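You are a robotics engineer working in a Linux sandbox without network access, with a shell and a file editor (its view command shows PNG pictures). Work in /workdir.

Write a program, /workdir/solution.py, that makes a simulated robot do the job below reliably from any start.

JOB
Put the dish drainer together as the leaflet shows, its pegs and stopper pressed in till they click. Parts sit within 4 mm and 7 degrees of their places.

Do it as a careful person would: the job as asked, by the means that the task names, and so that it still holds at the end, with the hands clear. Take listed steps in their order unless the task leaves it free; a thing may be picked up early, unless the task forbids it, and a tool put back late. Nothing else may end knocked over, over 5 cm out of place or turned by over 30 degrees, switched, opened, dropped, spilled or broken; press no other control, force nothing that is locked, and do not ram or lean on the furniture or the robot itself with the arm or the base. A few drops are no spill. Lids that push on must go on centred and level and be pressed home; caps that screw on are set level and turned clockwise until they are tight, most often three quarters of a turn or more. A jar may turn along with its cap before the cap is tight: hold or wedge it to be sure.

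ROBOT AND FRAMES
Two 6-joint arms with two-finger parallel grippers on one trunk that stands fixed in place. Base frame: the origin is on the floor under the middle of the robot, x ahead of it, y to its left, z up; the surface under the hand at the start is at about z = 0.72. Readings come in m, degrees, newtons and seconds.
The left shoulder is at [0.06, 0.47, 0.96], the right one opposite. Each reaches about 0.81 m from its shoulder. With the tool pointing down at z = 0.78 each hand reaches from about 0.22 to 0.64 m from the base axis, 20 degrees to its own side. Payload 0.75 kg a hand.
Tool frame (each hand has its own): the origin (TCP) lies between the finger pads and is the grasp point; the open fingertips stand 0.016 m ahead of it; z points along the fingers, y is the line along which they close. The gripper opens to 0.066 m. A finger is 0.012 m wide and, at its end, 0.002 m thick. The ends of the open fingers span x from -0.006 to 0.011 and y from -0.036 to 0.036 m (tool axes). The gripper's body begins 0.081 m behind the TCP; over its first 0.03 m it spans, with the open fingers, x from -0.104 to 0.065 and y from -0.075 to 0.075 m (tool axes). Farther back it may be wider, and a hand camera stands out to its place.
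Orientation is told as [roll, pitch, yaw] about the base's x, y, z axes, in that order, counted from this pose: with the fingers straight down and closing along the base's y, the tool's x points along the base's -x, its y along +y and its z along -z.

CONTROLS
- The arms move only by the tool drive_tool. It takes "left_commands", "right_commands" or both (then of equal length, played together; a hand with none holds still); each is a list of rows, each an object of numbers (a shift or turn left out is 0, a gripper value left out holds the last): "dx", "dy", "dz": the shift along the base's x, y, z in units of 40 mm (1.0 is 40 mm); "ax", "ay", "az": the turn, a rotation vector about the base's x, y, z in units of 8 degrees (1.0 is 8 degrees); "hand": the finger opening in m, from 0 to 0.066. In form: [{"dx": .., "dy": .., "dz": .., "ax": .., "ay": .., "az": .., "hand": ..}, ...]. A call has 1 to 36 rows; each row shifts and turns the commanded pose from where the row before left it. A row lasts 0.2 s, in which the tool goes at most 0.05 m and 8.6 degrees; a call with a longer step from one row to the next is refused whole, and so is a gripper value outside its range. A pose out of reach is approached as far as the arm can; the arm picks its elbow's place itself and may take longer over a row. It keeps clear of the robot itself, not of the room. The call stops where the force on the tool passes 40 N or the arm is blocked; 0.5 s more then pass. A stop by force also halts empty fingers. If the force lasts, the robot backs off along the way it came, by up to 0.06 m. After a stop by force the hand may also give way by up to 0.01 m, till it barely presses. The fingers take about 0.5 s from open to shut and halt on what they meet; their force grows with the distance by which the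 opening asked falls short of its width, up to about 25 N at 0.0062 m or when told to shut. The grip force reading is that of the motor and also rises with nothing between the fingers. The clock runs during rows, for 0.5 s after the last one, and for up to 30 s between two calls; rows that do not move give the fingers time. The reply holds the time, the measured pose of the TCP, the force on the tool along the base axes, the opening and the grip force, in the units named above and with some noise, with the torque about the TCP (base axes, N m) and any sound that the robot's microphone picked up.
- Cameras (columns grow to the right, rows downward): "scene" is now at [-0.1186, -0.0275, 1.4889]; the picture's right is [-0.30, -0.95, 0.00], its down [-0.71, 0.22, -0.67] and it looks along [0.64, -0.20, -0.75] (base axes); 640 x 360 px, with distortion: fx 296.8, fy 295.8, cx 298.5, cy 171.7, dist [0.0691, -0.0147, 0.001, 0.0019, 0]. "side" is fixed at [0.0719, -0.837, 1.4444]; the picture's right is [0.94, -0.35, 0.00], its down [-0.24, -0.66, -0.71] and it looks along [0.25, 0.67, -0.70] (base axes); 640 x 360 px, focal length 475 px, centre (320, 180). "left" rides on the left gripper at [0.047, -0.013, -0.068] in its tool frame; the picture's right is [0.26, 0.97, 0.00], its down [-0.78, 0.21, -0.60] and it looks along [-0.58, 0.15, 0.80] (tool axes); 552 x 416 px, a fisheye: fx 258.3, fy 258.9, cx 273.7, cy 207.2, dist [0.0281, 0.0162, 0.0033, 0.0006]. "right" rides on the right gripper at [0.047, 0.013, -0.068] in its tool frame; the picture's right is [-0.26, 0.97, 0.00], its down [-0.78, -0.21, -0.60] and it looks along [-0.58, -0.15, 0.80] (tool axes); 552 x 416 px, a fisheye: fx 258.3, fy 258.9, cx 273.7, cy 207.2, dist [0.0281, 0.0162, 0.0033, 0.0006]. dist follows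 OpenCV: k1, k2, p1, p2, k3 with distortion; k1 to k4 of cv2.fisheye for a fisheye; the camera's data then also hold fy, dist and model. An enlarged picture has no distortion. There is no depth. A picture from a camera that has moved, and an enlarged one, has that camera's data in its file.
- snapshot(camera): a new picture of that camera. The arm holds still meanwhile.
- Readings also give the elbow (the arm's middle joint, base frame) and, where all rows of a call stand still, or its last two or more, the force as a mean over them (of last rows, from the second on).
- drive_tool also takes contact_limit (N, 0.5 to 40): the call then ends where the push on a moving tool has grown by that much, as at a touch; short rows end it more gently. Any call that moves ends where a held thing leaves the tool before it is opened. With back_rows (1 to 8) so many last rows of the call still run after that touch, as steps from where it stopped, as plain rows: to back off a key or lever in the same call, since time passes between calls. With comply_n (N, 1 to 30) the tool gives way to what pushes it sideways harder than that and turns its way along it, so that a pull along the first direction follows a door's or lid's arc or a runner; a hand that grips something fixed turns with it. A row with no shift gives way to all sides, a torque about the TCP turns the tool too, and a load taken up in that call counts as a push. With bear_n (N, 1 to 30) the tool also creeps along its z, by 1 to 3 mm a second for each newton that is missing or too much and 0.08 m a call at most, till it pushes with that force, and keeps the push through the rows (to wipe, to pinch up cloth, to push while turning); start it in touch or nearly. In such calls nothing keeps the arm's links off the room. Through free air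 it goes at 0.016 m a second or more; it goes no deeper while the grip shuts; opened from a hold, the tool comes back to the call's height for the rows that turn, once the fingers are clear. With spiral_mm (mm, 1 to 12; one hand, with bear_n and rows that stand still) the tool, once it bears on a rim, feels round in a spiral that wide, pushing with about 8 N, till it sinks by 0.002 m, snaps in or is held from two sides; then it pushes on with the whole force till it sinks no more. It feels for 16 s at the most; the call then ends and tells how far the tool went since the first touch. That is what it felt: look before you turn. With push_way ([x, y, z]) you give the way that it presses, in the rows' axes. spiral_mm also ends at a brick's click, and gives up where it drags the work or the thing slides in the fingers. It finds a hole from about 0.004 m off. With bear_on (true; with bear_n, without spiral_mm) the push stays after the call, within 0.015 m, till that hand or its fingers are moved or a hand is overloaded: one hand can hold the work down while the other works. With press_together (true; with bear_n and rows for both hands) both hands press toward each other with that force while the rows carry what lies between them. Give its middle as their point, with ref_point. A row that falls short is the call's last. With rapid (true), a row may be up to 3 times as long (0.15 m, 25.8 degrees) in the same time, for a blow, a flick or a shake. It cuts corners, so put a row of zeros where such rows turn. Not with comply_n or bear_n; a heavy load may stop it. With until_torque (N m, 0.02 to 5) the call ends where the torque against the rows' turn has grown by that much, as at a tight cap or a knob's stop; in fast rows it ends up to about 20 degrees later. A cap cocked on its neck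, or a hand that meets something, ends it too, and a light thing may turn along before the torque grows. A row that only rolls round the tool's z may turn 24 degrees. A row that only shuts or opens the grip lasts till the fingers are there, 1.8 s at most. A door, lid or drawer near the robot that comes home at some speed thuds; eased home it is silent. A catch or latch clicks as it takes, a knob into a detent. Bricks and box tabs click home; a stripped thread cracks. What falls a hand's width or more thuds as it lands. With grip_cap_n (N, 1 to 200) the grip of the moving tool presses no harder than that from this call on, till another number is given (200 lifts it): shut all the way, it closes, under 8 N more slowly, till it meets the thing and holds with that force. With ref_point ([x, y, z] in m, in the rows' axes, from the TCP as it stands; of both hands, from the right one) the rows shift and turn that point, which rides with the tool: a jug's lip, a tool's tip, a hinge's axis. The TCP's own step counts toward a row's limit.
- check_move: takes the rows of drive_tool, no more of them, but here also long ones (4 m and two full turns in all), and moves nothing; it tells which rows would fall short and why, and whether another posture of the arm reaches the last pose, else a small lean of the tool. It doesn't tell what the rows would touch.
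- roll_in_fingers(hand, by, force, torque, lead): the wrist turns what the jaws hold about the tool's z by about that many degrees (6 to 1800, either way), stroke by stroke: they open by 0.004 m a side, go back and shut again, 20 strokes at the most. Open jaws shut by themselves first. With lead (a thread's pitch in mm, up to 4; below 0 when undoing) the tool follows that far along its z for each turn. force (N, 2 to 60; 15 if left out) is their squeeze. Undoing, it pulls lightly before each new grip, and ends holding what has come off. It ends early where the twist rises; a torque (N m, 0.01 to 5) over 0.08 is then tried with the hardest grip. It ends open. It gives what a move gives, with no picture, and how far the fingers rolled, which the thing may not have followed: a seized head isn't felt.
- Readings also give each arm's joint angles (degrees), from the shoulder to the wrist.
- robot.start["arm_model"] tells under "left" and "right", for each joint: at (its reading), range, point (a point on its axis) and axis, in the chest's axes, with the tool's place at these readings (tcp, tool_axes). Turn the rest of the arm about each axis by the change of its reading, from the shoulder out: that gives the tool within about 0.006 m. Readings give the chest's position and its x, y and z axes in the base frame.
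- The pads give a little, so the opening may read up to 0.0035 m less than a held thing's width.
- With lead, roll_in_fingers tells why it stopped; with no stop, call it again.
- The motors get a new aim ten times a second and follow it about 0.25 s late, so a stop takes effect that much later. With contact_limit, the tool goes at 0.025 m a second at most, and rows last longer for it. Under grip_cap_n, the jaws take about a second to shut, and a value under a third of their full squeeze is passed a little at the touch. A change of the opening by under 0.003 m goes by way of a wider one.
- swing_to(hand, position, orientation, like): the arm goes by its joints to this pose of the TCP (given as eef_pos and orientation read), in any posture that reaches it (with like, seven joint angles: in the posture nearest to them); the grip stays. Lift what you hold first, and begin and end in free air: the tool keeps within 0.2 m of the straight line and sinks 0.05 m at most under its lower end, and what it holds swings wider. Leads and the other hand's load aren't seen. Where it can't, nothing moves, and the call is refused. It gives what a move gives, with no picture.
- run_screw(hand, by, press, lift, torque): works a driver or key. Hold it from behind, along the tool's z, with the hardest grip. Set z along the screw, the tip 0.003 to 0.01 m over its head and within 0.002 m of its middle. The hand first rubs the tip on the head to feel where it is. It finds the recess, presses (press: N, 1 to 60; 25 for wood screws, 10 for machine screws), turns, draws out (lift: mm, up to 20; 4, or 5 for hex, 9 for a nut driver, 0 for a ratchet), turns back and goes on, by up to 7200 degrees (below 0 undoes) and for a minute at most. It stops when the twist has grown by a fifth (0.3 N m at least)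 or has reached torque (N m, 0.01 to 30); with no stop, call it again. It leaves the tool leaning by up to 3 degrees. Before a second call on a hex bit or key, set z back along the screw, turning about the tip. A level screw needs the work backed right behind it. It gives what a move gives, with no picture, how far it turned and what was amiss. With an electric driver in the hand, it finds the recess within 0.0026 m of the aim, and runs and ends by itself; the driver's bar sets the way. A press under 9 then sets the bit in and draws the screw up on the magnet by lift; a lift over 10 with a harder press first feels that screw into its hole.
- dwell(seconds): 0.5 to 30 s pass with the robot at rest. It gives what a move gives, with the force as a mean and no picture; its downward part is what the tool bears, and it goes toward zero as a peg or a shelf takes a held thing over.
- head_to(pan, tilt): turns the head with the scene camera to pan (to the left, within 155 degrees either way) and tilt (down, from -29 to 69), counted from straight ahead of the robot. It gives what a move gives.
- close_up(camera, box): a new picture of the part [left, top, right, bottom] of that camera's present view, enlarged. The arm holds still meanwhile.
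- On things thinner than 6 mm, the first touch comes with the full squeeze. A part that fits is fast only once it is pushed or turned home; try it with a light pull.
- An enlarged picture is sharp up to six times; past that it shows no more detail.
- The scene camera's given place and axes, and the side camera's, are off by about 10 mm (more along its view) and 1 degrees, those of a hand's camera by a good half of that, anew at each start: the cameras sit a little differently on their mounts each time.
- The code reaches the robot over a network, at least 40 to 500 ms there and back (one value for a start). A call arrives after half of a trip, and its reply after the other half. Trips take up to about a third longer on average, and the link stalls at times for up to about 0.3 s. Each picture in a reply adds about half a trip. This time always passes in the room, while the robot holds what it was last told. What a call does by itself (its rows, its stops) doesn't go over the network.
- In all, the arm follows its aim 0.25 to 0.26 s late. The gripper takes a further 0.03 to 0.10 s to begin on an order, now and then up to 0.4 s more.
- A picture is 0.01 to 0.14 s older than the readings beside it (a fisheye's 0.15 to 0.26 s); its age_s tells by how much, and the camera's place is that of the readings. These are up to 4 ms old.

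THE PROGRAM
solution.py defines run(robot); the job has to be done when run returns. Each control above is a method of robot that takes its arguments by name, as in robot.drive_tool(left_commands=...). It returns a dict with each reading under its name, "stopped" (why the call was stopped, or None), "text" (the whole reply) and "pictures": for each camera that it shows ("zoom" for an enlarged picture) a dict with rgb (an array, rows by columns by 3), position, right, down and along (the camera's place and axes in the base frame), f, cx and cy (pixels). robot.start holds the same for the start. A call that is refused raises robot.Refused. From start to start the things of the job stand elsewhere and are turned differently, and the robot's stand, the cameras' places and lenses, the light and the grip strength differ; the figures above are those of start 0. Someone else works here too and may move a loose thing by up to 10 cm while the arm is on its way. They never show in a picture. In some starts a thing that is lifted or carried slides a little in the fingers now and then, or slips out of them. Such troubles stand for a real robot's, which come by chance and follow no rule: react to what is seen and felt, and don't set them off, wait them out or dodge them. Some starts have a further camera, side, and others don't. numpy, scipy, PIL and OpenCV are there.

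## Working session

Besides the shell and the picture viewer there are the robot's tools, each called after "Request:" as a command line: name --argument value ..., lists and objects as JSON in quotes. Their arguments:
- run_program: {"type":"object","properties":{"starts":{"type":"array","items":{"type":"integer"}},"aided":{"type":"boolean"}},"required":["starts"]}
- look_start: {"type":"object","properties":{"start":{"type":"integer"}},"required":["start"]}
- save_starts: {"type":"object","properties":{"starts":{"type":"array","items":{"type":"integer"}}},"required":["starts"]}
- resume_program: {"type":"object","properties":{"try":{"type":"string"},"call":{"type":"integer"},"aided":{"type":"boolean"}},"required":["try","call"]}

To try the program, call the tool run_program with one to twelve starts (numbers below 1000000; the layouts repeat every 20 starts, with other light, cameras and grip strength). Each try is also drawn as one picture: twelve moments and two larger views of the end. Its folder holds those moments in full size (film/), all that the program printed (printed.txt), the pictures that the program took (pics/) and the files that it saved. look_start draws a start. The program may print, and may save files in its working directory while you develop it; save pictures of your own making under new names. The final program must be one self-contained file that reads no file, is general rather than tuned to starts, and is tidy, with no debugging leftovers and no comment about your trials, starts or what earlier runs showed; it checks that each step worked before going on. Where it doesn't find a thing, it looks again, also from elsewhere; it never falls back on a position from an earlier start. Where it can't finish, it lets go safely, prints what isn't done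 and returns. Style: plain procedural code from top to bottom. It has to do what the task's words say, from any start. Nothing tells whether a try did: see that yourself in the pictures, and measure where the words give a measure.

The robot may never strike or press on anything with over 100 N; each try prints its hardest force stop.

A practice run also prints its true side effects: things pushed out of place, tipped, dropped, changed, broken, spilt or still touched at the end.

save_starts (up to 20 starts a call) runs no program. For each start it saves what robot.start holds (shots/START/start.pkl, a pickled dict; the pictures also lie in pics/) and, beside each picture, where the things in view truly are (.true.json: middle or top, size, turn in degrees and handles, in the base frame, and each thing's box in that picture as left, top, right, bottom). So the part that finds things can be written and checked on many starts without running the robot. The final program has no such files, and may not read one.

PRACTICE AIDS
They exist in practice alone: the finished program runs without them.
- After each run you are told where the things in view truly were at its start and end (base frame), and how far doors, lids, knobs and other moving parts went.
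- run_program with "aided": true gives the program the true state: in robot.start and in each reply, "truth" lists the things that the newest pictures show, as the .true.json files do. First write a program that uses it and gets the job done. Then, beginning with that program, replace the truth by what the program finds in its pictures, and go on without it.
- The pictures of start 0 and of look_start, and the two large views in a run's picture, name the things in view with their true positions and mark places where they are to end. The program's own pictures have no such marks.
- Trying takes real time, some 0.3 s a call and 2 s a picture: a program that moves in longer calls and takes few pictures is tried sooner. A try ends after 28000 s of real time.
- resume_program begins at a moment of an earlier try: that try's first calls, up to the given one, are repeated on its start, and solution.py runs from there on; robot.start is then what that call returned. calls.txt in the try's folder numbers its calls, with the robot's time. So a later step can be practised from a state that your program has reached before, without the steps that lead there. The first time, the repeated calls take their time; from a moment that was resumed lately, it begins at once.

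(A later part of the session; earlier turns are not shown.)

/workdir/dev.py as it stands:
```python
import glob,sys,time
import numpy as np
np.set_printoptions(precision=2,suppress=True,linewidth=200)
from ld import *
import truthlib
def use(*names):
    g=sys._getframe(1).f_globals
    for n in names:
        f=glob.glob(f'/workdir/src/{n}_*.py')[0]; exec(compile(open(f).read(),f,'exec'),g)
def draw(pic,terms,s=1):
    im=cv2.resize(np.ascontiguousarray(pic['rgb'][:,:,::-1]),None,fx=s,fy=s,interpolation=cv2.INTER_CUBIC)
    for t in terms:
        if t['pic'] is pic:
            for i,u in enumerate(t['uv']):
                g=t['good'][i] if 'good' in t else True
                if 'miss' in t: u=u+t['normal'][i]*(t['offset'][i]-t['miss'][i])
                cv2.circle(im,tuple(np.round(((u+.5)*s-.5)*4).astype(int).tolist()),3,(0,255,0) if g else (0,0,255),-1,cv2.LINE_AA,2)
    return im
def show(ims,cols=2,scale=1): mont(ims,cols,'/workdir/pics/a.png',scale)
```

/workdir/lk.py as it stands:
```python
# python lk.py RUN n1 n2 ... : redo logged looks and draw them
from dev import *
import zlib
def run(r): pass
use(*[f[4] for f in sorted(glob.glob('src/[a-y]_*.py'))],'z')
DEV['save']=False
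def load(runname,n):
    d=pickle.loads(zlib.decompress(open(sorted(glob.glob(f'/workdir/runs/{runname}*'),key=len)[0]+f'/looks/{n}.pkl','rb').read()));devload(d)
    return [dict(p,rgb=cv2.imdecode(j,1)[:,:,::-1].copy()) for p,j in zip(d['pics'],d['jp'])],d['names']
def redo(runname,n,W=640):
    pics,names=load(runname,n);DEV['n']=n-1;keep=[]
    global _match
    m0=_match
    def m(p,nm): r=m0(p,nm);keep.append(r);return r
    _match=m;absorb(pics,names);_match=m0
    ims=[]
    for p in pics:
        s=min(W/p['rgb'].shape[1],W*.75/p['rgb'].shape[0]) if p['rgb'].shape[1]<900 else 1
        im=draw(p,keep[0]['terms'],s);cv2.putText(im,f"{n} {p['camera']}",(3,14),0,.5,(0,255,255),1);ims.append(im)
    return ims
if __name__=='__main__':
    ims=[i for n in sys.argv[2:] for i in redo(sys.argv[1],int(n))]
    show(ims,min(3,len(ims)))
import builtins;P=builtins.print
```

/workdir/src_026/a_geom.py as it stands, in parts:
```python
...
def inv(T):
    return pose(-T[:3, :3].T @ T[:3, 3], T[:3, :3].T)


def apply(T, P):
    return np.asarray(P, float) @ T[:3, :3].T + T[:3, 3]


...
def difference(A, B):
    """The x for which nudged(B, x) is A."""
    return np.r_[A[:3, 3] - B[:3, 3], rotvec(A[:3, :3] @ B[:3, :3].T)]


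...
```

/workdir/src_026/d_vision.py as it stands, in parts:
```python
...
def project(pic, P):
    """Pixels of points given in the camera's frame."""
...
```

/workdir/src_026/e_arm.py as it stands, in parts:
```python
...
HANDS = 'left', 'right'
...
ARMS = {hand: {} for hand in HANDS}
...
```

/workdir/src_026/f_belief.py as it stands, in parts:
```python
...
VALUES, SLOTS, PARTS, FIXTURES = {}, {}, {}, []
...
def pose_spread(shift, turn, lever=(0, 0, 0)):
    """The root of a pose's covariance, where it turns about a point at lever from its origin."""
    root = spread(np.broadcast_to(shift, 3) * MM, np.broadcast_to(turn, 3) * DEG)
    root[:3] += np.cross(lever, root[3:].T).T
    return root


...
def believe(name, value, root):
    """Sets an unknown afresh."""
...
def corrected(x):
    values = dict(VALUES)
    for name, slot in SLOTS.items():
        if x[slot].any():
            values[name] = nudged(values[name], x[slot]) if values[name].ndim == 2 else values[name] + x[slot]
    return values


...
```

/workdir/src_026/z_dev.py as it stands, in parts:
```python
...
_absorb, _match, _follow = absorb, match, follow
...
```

```bash
cd /workdir && sed -n '449,463p' runs/026_start402/out.txt | cut -c1-210; grep -n "SEATED hoop" runs/026_start402/out.txt | cut -c1-150; grep -c BRING runs/026_start4*/out.txt; for s in 403 407 418; do grep -n -B7 -A7 "PRINT Trouble" runs/026_start$s/out.txt | cut -c1-200; echo; done
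```

```text
[586 998s] CHECK
[591 1015s] L156 s:tray=223/310 s:cup1=220/296 s:divider1=37/45 odd 0.4   0.3s
[592 1015s] L157 s:tray=224/346 s:rail2=110/126 s:cup1=220/294 odd 0.6   0.5s
[593 1015s] L158 s:rail1=175/199 s:rail2=152/172 s:hoop2=156/207 odd 0.9   0.4s
[594 1015s] L159 s:rail1=178/198 s:rail2=149/173 s:hoop1=135/183 odd 2.4   0.4s
[595 1015s] L160 s:rail1=179/198 s:rail2=148/174 s:hoop5=123/210 odd 0.7   0.8s
[596 1015s] L161 s:rail1=180/197 s:rail2=158/175 s:hoop6=122/157 odd 0.9   0.4s
[597 1015s] L162 s:rail1=180/196 s:rail2=152/174 s:hoop4=121/156 odd 0.9   0.3s
[598 1015s] L163 s:rail1=182/197 s:rail2=155/177 s:hoop3=120/217 odd 4.5   0.6s
[600 1028s] BRING right
[601 1028s] L164 r:rail1=73/88 r:rail2=54/63 r:hoop3=127/140 odd 3.4 r2.6mm/0.52  0.4s
[603 1036s] ===== ('hoop', 0)
[603 1036s] PICK right hoop 3 [ 0.  0. 95.] z [ 0.17  0.05 -0.98] at [-29.57 -42.54   4.31] axis [ 0.   -0.05  1.  ]
[607 1043s] L165 r:rail2=57/80 r:rail1=93/135 r:hoop3=157/188 s:rail2=154/175 s:rail1=179/197 s:hoop3=122/145 odd 1.8 r4.5mm/0.75  0.7s
[609 1046s] L166 r:hoop3=147/182 odd 0.7 r0.5mm/0.13  0.2s
150:[212 365s] SEATED hoop 3 [-0.2  0.6 -0.4 -0.2  0.6  0.3] tilt [-0.4  0.1] tray [0.2 0.6] 0.2
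179:[249 423s] SEATED hoop 4 [ 0.8 -0.5 -0.3  0.8 -0.6  0.4] tilt [-0.4  0. ] tray [0.2 0.6] 0.1
210:[289 478s] SEATED hoop 6 [ 0.7  0.   0.   0.7 -0.1  0.4] tilt [-0.2 -1.8] tray [0.4 0.3] 0.2
238:[324 529s] SEATED hoop 5 [ 0.2  0.1 -0.7  0.2 -0.3  0.4] tilt [-0.6 -2.1] tray [0.4 0.4] 0.2
266:[361 586s] SEATED hoop 1 [ 0.5 -0.4 -0.4  0.5 -0.3  0.3] tilt [-0.4  1.8] tray [0.4 0.3] 0.2
293:[395 633s] SEATED hoop 2 [ 0.8 -0.5 -0.2  0.8 -0.2  0.2] tilt [-0.2  0. ] tray [0.4 0.1] 0.1
559:[737 1278s] SEATED hoop 3 [ 1.1 -0.1  0.7  1.1 -0.1 -0.2] tilt [-0.5 -1. ] tray [ 0.1 -0.1] 0.0
runs/026_start400/out.txt:0
runs/026_start401/out.txt:0
runs/026_start402/out.txt:1
runs/026_start403/out.txt:0
runs/026_start407/out.txt:0
runs/026_start408/out.txt:0
runs/026_start409/out.txt:0
runs/026_start410/out.txt:0
runs/026_start412/out.txt:0
runs/026_start416/out.txt:0
runs/026_start418/out.txt:0
runs/026_start419/out.txt:0
395-[524 1020s] ===== ('cup', 0)
396-[525 1020s] L140 s:cup1=33/51 odd 0.1   0.1s
397-[525 1020s] PICK right cup 1 [15.  0. 76.] z [ 0.38 -0.25 -0.89] at [  97.03 -436.12   -3.94] axis [-0.01 -0.1   0.99]
398-[529 1027s] L141 r:cup1=50/350 s:cup1=0/169 odd 0.4 r1.0mm/0.27 cup 1:AMISS 0.4s
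399-[529 1027s] L142 r:cup1=61/350 s:cup1=22/171 odd 2.1 r0.0mm/0.00 cup 1:AMISS 0.5s
400-[529 1027s] L143 r:cup1=65/350 s:cup1=24/171 odd 1.0 r0.0mm/0.00 cup 1:AMISS 0.4s
401-[529 1027s] L144 r:cup1=172/350 s:cup1=17/100 odd 4.1 r0.0mm/0.00 cup 1:AMISS 0.7s
402:[529 1027s] PRINT Trouble: the cup 1 is not where it was
403-[529 1027s] RECOVER
404-[530 1031s] fingers left 66 -> 65.9
405-[532 1035s] fingers right 66 -> 66.0
406-[537 1052s] ===== ('cup', 0)
407-[549 1052s] survey 2
408-[549 1052s] surveyed; missing []
409-[549 1052s] PICK right cup 1 [15.  0. 76.] z [ 0.42 -0.28 -0.86] at [ 163.32 -496.17   -9.34] axis [-0.01 -0.    1.  ]

11-[24 56s] L7 l:tray=340/350 odd 0.9 l1.1mm/0.70  0.2s
12-[29 69s] L8 r:rightfinger1=103/123 r:rightfinger-1=109/123 odd 2.6 r0.0mm/0.00  0.1s
13-[29 69s] L9 r:tray=327/350 odd 2.4 r21.1mm/1.78  0.1s
14-[32 74s] L10 r:rightfinger1=44/123 r:rightfinger-1=32/123 odd 4.4 r0.1mm/0.05 right finger 1:HIDDEN right finger -1:AMISS 0.3s
15-[32 74s] L11 r:tray=346/350 odd 1.1 r1.3mm/0.61  0.1s
16-[35 80s] L12 r:rightfinger1=37/123 r:rightfinger-1=7/123 odd 3.4 r0.4mm/0.08 right finger 1:HIDDEN right finger -1:AMISS 0.2s
17-[35 80s] L13 r:tray=335/350 odd 2.0 r6.1mm/1.40  0.1s
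18:[37 86s] PRINT Trouble: the right hand's camera does not make out its fingers and the tray
19-[37 86s] RECOVER
20-[40 92s] L14 r:rightfinger1=102/123 r:rightfinger-1=110/123 odd 2.6 r0.0mm/0.00  0.1s
21-[40 92s] L15 r:tray=323/350 odd 1.7 r11.7mm/2.58  0.1s
22-[43 96s] L16 r:rightfinger1=56/123 r:rightfinger-1=22/123 odd 3.9 r0.2mm/0.06 right finger 1:HIDDEN right finger -1:AMISS 0.2s
23-[43 96s] L17 r:tray=344/350 odd 0.9 r0.9mm/0.58  0.1s
24-[46 102s] L18 r:rightfinger1=69/123 r:rightfinger-1=9/123 odd 3.3 r0.6mm/0.08 right finger 1:HIDDEN right finger -1:AMISS 0.2s
25-[46 102s] L19 r:tray=333/350 odd 1.6 r4.5mm/0.86  0.1s
26:[48 108s] PRINT Trouble: the right hand's camera does not make out its fingers and the tray
27-[48 108s] RECOVER
28-[51 114s] L20 r:rightfinger1=103/123 r:rightfinger-1=120/123 odd 1.3 r0.0mm/0.00  0.1s
29-[51 114s] L21 r:tray=333/350 odd 2.3 r16.0mm/4.04  0.1s
30-[54 118s] L22 r:rightfinger1=112/123 r:rightfinger-1=122/123 odd 0.5 r0.2mm/0.10  0.1s
31-[54 118s] L23 r:tray=347/350 odd 0.9 r0.7mm/0.45  0.1s
32-[57 124s] L24 r:rightfinger1=86/101 r:rightfinger-1=122/123 odd 0.8 r0.7mm/0.15  0.2s
33-[57 124s] L25 r:tray=340/350 odd 0.8 r1.1mm/0.77  0.2s
--
310-[435 814s] push 1.0 [ 0.4  1.4 11.8  0.4  1.5 12. ] tilt [-0.1 -0.2] [-5.2, 6.2, 2.3]
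311-[436 817s] push 1.0 [ 0.5  1.  -0.2  0.5  1.4 -0.1] tilt [-0.  -0.2] [-1.1, 0.5, 3.7]
312-[437 819s] push 3.0 [ 0.5  0.4 -3.   0.5  0.6 -2.6] tilt [-0.2 -0.2] [3.9, -4.2, 10.6]
313-[441 820s] L127 l:rail2=111/154 l:rail1=90/95 l:hoop2=49/58 s:rail2=160/170 s:rail1=102/113 s:hoop2=69/96 r:rail2=42/51 r:rail1=77/89 r:hoop2=117/176 odd 1.6 l0.6mm/0.07 r0.3mm/0.03  0.9s
314-[441 820s] held [ 0.3  0.3 -3.2  0.3  0.4 -2.9] tilt [-0.2 -0. ]
315-[442 823s] fingers left 21 -> 21.0
316-[446 826s] L128 l:rail2=163/234 l:rail1=94/114 l:hoop2=113/132 s:rail2=186/199 s:rail1=164/183 s:hoop2=121/159 r:rail2=54/58 r:rail1=98/109 r:hoop2=127/201 odd 2.0 l0.6mm/0.15 r0.1mm/0.04  0.8s
317:[446 826s] PRINT Trouble: the hoop 2 does not sit well
318-[446 826s] RECOVER
319-[450 843s] ===== ('hoop', 5)
320-[451 843s] L129 s:cup1=268/350 odd 0.2   0.1s
321-[451 843s] PICK left hoop 2 [ 0.  0. 95.] z [ 0.18 -0.2  -0.96] at [-28.6  124.88   1.03] axis [-0.01  0.03  1.  ]
322-[455 850s] L130 l:rail1=102/139 l:rail2=107/128 l:hoop2=111/160 s:rail1=150/165 s:rail2=187/199 s:hoop2=70/113 odd 0.6 l0.4mm/0.13  1.0s
323-[457 854s] L131 l:hoop2=138/159 odd 1.4 l1.3mm/0.17  0.2s
324-[458 858s] peck [-0.07  0.39 -0.48]

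31-[52 103s] ===== ('stopper', 0)
32-[52 103s] INSERT left stopper 1 z [ 0.73 -0.42 -0.54] q [-64.  52.  86. 103.  28.  56.]
33-[54 110s] SWING moved right [ 1.34  1.1   5.48  0.15 -0.36  0.11]
34-[60 124s] L22 l:tray=52/52 l:stopper1=14/24 s:tray=200/230 r:tray=91/144 r:stopper1=22/102 odd 3.3 l1.1mm/0.27 r0.0mm/0.01 tray:HIDDEN stopper 1:AMISS 1.0s
35-[60 124s] L23 l:tray=24/69 l:stopper1=14/24 s:tray=192/222 s:stopper1=0/4 r:tray=89/145 r:stopper1=24/106 odd 2.6 l0.0mm/0.00 r0.0mm/0.00 tray:HIDDEN stopper 1:AMISS 1.1s
36-[60 124s] L24 l:tray=29/69 l:stopper1=17/29 s:tray=193/220 s:stopper1=0/6 r:tray=81/146 r:stopper1=18/100 odd 3.6 l0.0mm/0.00 r0.0mm/0.00 tray:HIDDEN stopper 1:AMISS 0.8s
37-[60 124s] L25 l:tray=51/51 l:stopper1=15/24 s:tray=199/229 r:tray=90/144 r:stopper1=25/102 odd 3.1 l0.0mm/0.00 r0.0mm/0.00 tray:HIDDEN stopper 1:AMISS 1.1s
38:[60 124s] PRINT Trouble: the stopper 1 has slipped in the left hand
39-[60 124s] RECOVER
40-[64 135s] L26 l:stopper1=27/32 s:stopper1=0/6 odd 0.6 l0.0mm/0.00  0.3s
41-[64 135s] ===== ('stopper', 0)
42-[64 135s] INSERT left stopper 1 z [ 0.67 -0.34 -0.66] q [-64.  52.  80.  75.  27.  87.]
43-[71 146s] L27 l:tray=39/40 l:stopper1=19/32 s:tray=169/177 r:tray=89/142 r:stopper1=30/99 odd 3.5 l0.0mm/0.01 r0.0mm/0.00 tray:HIDDEN stopper 1:AMISS 1.0s
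44-[71 146s] L28 l:tray=41/41 l:stopper1=22/31 s:tray=168/176 r:tray=90/147 r:stopper1=6/98 odd 2.8 l0.0mm/0.00 r0.0mm/0.00 tray:HIDDEN stopper 1:AMISS 1.2s
45-[71 146s] L29 l:tray=41/41 l:stopper1=8/24 s:tray=168/176 r:tray=90/143 r:stopper1=41/102 odd 3.0 l0.0mm/0.00 r0.0mm/0.00 tray:HIDDEN stopper 1:AMISS 1.5s
46-[71 146s] L30 l:tray=41/41 l:stopper1=23/32 s:tray=168/176 r:tray=88/147 r:stopper1=7/97 odd 2.8 l0.0mm/0.00 r0.0mm/0.00 tray:HIDDEN stopper 1:AMISS 1.3s
47:[71 146s] PRINT Trouble: the stopper 1 has slipped in the left hand
48-[71 146s] RECOVER
49-[75 158s] L31 l:stopper1=26/32 odd 0.0 l0.0mm/0.00  0.2s
50-[75 158s] ===== ('stopper', 0)
51-[75 158s] INSERT left stopper 1 z [ 0.04 -0.75 -0.66] q [-46.  53.  78. -71.  31. -75.]
52-[84 185s] L32 l:tray=32/34 l:stopper1=14/33 s:tray=154/195 s:stopper1=26/69 r:tray=81/102 r:stopper1=36/104 odd 3.9 l0.1mm/0.01 r0.0mm/0.00 tray:HIDDEN stopper 1:AMISS 1.6s
53-[84 185s] L33 l:tray=35/40 l:stopper1=21/32 s:tray=156/198 s:stopper1=26/70 r:tray=80/110 r:stopper1=5/99 odd 2.9 l0.0mm/0.00 r0.0mm/0.00 tray:HIDDEN stopper 1:AMISS 1.7s
54-[84 185s] L34 l:tray=35/36 l:stopper1=11/26 s:tray=154/194 s:stopper1=78/82 r:tray=80/105 r:stopper1=120/125 odd 4.4 l8.7mm/1.61 r3.0mm/1.86  1.7s
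```

```bash
cd /workdir && python lk.py 026_start407 8 10 12 20 22 24
```

```text
[0 0s] L8 r:rightfinger1=103/123 r:rightfinger-1=109/123 odd 2.7 r0.0mm/0.00  0.3s
[0 0s] L10 r:rightfinger1=46/123 r:rightfinger-1=31/123 odd 4.4 r0.1mm/0.05 right finger 1:HIDDEN right finger -1:AMISS 0.4s
[0 0s] L12 r:rightfinger1=37/123 r:rightfinger-1=10/123 odd 3.4 r0.4mm/0.08 right finger 1:HIDDEN right finger -1:AMISS 0.6s
[0 0s] L20 r:rightfinger1=103/123 r:rightfinger-1=120/123 odd 1.3 r0.0mm/0.00  0.2s
[0 0s] L22 r:rightfinger1=112/123 r:rightfinger-1=122/123 odd 0.5 r0.2mm/0.10  0.2s
[0 0s] L24 r:rightfinger1=87/101 r:rightfinger-1=122/123 odd 0.8 r0.7mm/0.15  0.3s
```

View /workdir/pics/a.png

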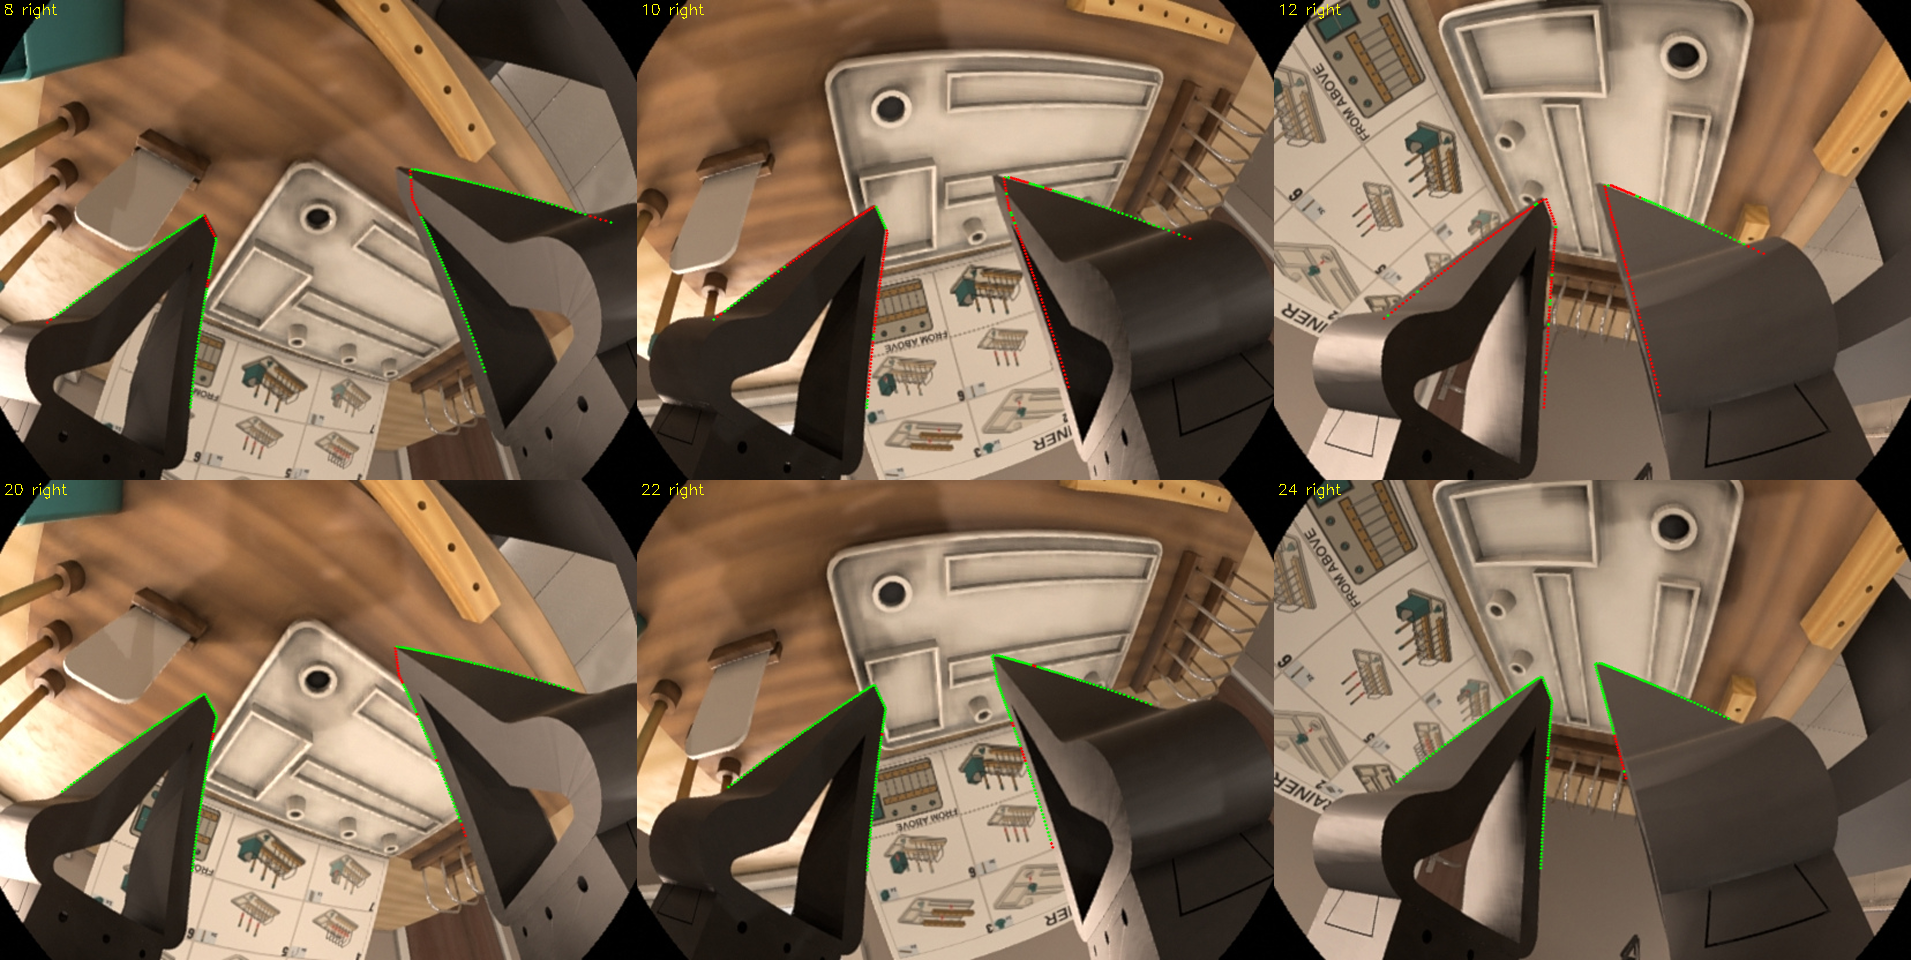

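```bash
cd /workdir && cat > cal.py <<'EOF'
from lk import *
import lk,re
res={66:[],40:[],18:[]}
for d in sorted(glob.glob('runs/02[456]_*')):
    L=[l for l in open(d+'/out.txt') if 'finger1=' in l]
    for h in HANDS:
        ns=[int(re.search(r' L(\d+) ',l).group(1)) for l in L if f'{h}finger1' in l][-3:]
        if len(ns)<3: continue
        load(d[5:],ns[-1]+2); good=VALUES[h+' camera'].copy()
        row=[]
        for n,o in zip(ns,(66,40,18)):
            pics,names=load(d[5:],n); believe(h+' camera',ARMS[h]['mount'],pose_spread(5.5,.6))
            r=lk._match(pics,names); v=corrected(r['x']); e=difference(v[h+' camera'],good)
            tip=[np.linalg.norm(project(pics[0],apply(inv(v[h+' camera']),np.array([[0,s*.015,.016]])))-project(pics[0],apply(inv(good),np.array([[0,s*.015,.016]])))) for s in (1,-1)]
            res[o].append(max(tip)); row.append(f'{o}: {max(tip):.1f}px {r["share"].min():.2f}')
        if max(res[o][-1] for o in res)>1.5: P(d[5:],h,row)
for o in res: P(o,len(res[o]),np.percentile(res[o],[50,90,100]))
EOF
python cal.py
```

```text
024_start11 left ['66: 0.2px 1.00', '40: 0.1px 0.91', '18: 5.6px 0.79']
024_start12 left ['66: 0.1px 0.95', '40: 0.2px 0.84', '18: 8.0px 0.82']
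024_start13 left ['66: 0.2px 0.96', '40: 0.1px 0.94', '18: 3.8px 0.77']
024_start15 left ['66: 0.1px 0.96', '40: 0.2px 0.79', '18: 8.9px 0.82']
024_start15 right ['66: 0.2px 0.93', '40: 5.9px 0.85', '18: 0.2px 0.98']
024_start222 left ['66: 0.2px 0.97', '40: 0.1px 0.95', '18: 4.0px 0.80']
024_start3 left ['66: 0.1px 0.97', '40: 0.3px 0.73', '18: 1.8px 0.78']
024_start6 left ['66: 0.2px 0.97', '40: 0.2px 0.94', '18: 2.1px 0.67']
025_start304 left ['66: 0.1px 0.97', '40: 0.1px 0.91', '18: 2.7px 0.82']
025_start311 left ['66: 0.2px 0.95', '40: 0.0px 0.98', '18: 4.3px 0.75']
025_start312 left ['66: 0.1px 0.96', '40: 0.2px 0.96', '18: 2.4px 0.67']
025_start314 left ['66: 0.2px 0.95', '40: 0.2px 0.97', '18: 6.6px 0.80']
025_start315 right ['66: 0.1px 0.97', '40: 0.5px 0.96', '18: 1.6px 0.85']
026_start401 left ['66: 0.2px 0.92', '40: 0.1px 0.78', '18: 7.5px 0.72']
026_start402 left ['66: 0.2px 0.96', '40: 0.4px 0.97', '18: 5.6px 0.76']
026_start403 left ['66: 0.3px 0.97', '40: 0.2px 0.99', '18: 7.9px 0.72']
026_start407 left ['66: 0.2px 0.95', '40: 21.2px 0.65', '18: 1.0px 0.93']
026_start407 right ['66: 0.1px 0.84', '40: 5.8px 0.89', '18: 1.1px 0.95']
026_start408 left ['66: 0.3px 0.97', '40: 0.2px 0.95', '18: 4.7px 0.78']
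026_start409 right ['66: 0.2px 0.76', '40: 5.4px 0.75', '18: 3.6px 0.69']
026_start418 left ['66: 0.2px 0.97', '40: 0.2px 0.98', '18: 9.5px 0.87']
66 72 [0.19 0.29 0.34]
40 72 [ 0.24  0.49 21.24]
18 72 [0.74 5.53 9.51]
```

```bash
cd /workdir && sed -n '324,345p' runs/026_start407/out.txt | cut -c1-200; python lk.py 026_start407 128 130
```

```text
[458 858s] peck [-0.07  0.39 -0.48]
[459 858s] L132 l:hoop2=154/185 odd 0.6 l0.6mm/0.11  0.2s
[460 860s] fingers left 0 -> 2.0
[462 864s] L133 l:hoop2=122/128 odd 0.9 l0.2mm/0.03  0.2s
[462 864s] held [ 0.   0.6 40.3  0.   0.5 40.7] tilt [-0.2  2.3]
[462 864s] ===== ('hoop', 5)
[462 864s] INSERT left hoop 2 z [ 0.17 -0.16 -0.97] q [-47.  44.  65.   1.  56. -45.]
[469 875s] L134 l:rail2=92/99 l:rail1=121/147 l:hoop2=101/125 s:rail2=193/205 s:rail1=160/178 s:hoop2=76/101 r:rail2=65/70 r:rail1=85/93 r:hoop2=192/222 odd 2.6 l1.1mm/0.25 r2.8mm/0.46  1.9s
[469 875s] held [ 0.7 -0.8 41.5  0.7 -1.2 41.9] tilt [-0.2  0.1]
[469 875s] slant [ 0.3  -0.27  1.  ]
[470 881s] peck [ 3.6 -1.6 32.2  3.6 -1.9 32.9] tilt [-0.4  0.2]
[473 881s] L135 l:rail2=87/91 l:rail1=109/137 l:hoop2=98/124 s:rail2=192/205 s:rail1=138/156 s:hoop2=79/100 r:rail2=59/62 r:rail1=84/93 r:hoop2=192/225 odd 1.0 l0.2mm/0.02 r0.1mm/0.03  1.0s
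[473 881s] held [ 3.5 -1.4 32.3  3.5 -1.6 33.1] tilt [-0.5  0.1]
[474 887s] PECK [-1.   0.9 20.8 -1.   1.1 21. ] tilt [-0.1  0.1]
[475 889s] push 1.0 [-1.3  1.6 14.8 -1.3  1.1 14.4] tilt [ 0.2 -0.4] [-8.8, 9.0, -0.7]
[476 892s] push 1.0 [-0.8  1.   1.1 -0.8  1.1  0.6] tilt [ 0.3 -0.3] [1.5, -1.0, 3.2]
[477 894s] push 3.0 [-0.7 -1.  -0.9 -0.7 -1.1 -1. ] tilt [ 0. -0.] [4.3, -4.6, 10.4]
[481 895s] L136 l:rail2=105/111 l:rail1=117/132 l:hoop2=75/100 s:rail2=160/171 s:rail1=96/101 s:hoop2=53/76 r:rail2=47/52 r:rail1=78/88 r:hoop2=151/175 odd 1.5 l0.5mm/0.07 r0.2mm/0.03  1.2s
[481 895s] held [ 0.7 -0.9 -0.7  0.7 -0.9  0.3] tilt [-0.6 -0.1]
[482 899s] fingers left 21 -> 21.0
[486 902s] L137 l:rail2=108/145 l:rail1=107/131 l:hoop2=136/179 s:rail2=190/200 s:rail1=137/154 s:hoop2=78/108 r:rail2=56/59 r:rail1=93/106 r:hoop2=176/208 odd 1.1 l0.5mm/0.09 r0.2mm/0.02  0.9s
[486 902s] SEATED hoop 2 [ 0.8 -0.5 -1.   0.8 -0.5 -0.1] tilt [-0.5  0.2] tray [-0.5  0. ] 0.2
[0 0s] L128 l:rail2=162/234 l:rail1=93/114 l:hoop2=112/132 s:rail2=186/199 s:rail1=163/183 s:hoop2=121/159 r:rail2=55/59 r:rail1=98/109 r:hoop2=127/202 odd 2.0 l0.6mm/0.15 r0.1mm/0.04  2.4s
[0 0s] L130 l:rail1=101/139 l:rail2=107/129 l:hoop2=114/160 s:rail1=151/165 s:rail2=187/199 s:hoop2=70/113 odd 0.6 l0.4mm/0.13  2.4s
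```

View /workdir/pics/a.png

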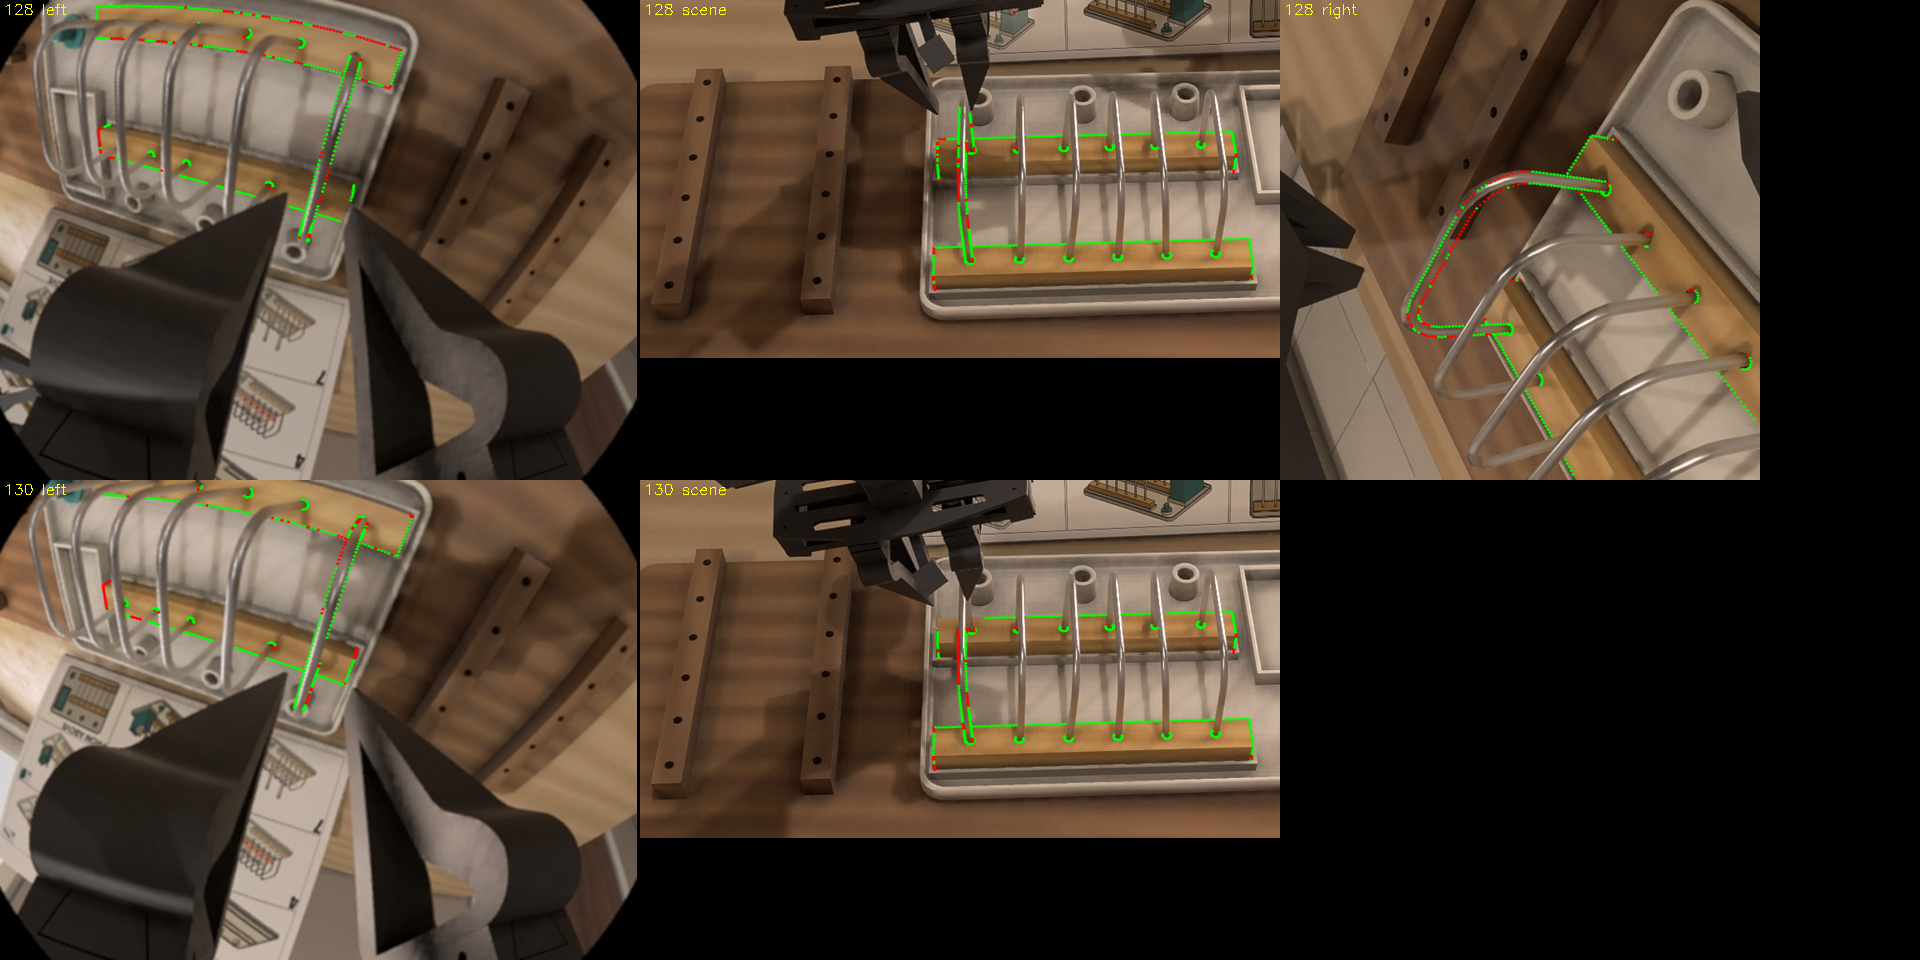

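```bash
cd /workdir && sed -n '22,31p;54,72p' runs/026_start418/out.txt | cut -c1-200; python lk.py 026_start418 22 27 34
```

```text
[41 79s] L17 s:stopper1=97/101 odd 1.0   0.1s
[41 79s] PICK left stopper 1 [ 0.  0. 22.] z [-0.04 -0.13 -0.99] at [-213.06  -97.08   -3.4 ] axis [-0.81  0.01  0.59]
[45 92s] L18 l:rail2=32/32 l:stopper1=58/96 s:rail2=144/145 s:stopper1=10/11 odd 1.3 l2.9mm/0.41  0.8s
[47 95s] L19 l:stopper1=60/85 odd 1.1 l0.9mm/0.08  0.1s
[48 98s] peck [ 0.7  -0.78  0.55]
[49 98s] L20 l:stopper1=49/88 odd 1.7 l1.5mm/0.08  0.1s
[50 100s] fingers left 0 -> 12.2
[52 103s] L21 l:stopper1=17/25 odd 1.6 l0.2mm/0.05  0.1s
[52 103s] held 
[52 103s] ===== ('stopper', 0)
[84 185s] L34 l:tray=35/36 l:stopper1=11/26 s:tray=154/194 s:stopper1=78/82 r:tray=80/105 r:stopper1=120/125 odd 4.4 l8.7mm/1.61 r3.0mm/1.86  1.7s
[84 185s] held [ 2.5  0.7 11.6] tilt [ 0.4 30.8]
[84 185s] slant [ 0.15 -0.27  1.  ]
[85 194s] peck [ 2.9 -2.7 17.9] tilt [-0.4  0.8]
[88 194s] L35 l:tray=37/37 l:stopper1=11/23 s:tray=95/164 s:stopper1=19/19 r:tray=102/152 r:stopper1=77/78 odd 2.5 l2.8mm/0.72 r0.4mm/0.17  0.9s
[88 194s] held [ 3.3 -5.6 17.5] tilt [-0.6  1.7]
[89 200s] PECK [0.6 0.6 6.5] tilt [-0.4  0.6]
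[90 204s] PECK [ 1.2 -2.3 12.8] tilt [-0.5  0.7]
[91 207s] peck [ 0.5 -1.1 13.1] tilt [-0.1 -0.1]
[94 207s] L36 l:tray=43/48 l:stopper1=21/22 s:tray=84/153 s:stopper1=21/21 r:tray=88/148 r:stopper1=76/77 odd 2.2 l0.7mm/0.37 r0.5mm/0.10  0.8s
[94 207s] held [ 0.4 -1.  12.9] tilt [-0.2  1.2]
[95 212s] PECK [-0.1  0.4  4.1] tilt [-0.4  0.6]
[96 214s] push 1.0 [0.1 0.  0.5] tilt [-0.1 -0.2] [-12.5, 17.0, 3.2]
[97 216s] drive_tool HEARD snap STOPPED None
[97 216s] push 3.0 [ 0.5 -0.3 -0.9] tilt [-0.4  0. ] [2.1, -2.8, 9.0]
[99 219s] fingers left 29 -> 28.8
[100 222s] SEATED stopper 1 [0. 0. 0.] tilt [0. 0.] tray [0. 0.] 0.0
[100 222s] ===== ('rail', 0)
[101 222s] L37 s:cup1=282/350 odd 0.8   0.1s
[0 0s] L22 l:tray=52/52 l:stopper1=14/24 s:tray=199/230 s:stopper1=1/4 r:tray=93/144 r:stopper1=25/101 odd 3.3 l1.1mm/0.27 r0.0mm/0.01 tray:HIDDEN stopper 1:AMISS 3.2s
[0 0s] L27 l:tray=41/41 l:stopper1=23/32 s:tray=168/176 r:tray=89/147 r:stopper1=6/98 odd 2.9 l0.0mm/0.01 r0.0mm/0.00 tray:HIDDEN stopper 1:AMISS 3.0s
[0 0s] L34 l:tray=34/40 l:stopper1=10/26 s:tray=156/199 s:stopper1=80/84 r:tray=82/106 r:stopper1=124/129 odd 4.4 l8.3mm/1.59 r3.3mm/1.85  3.1s
```

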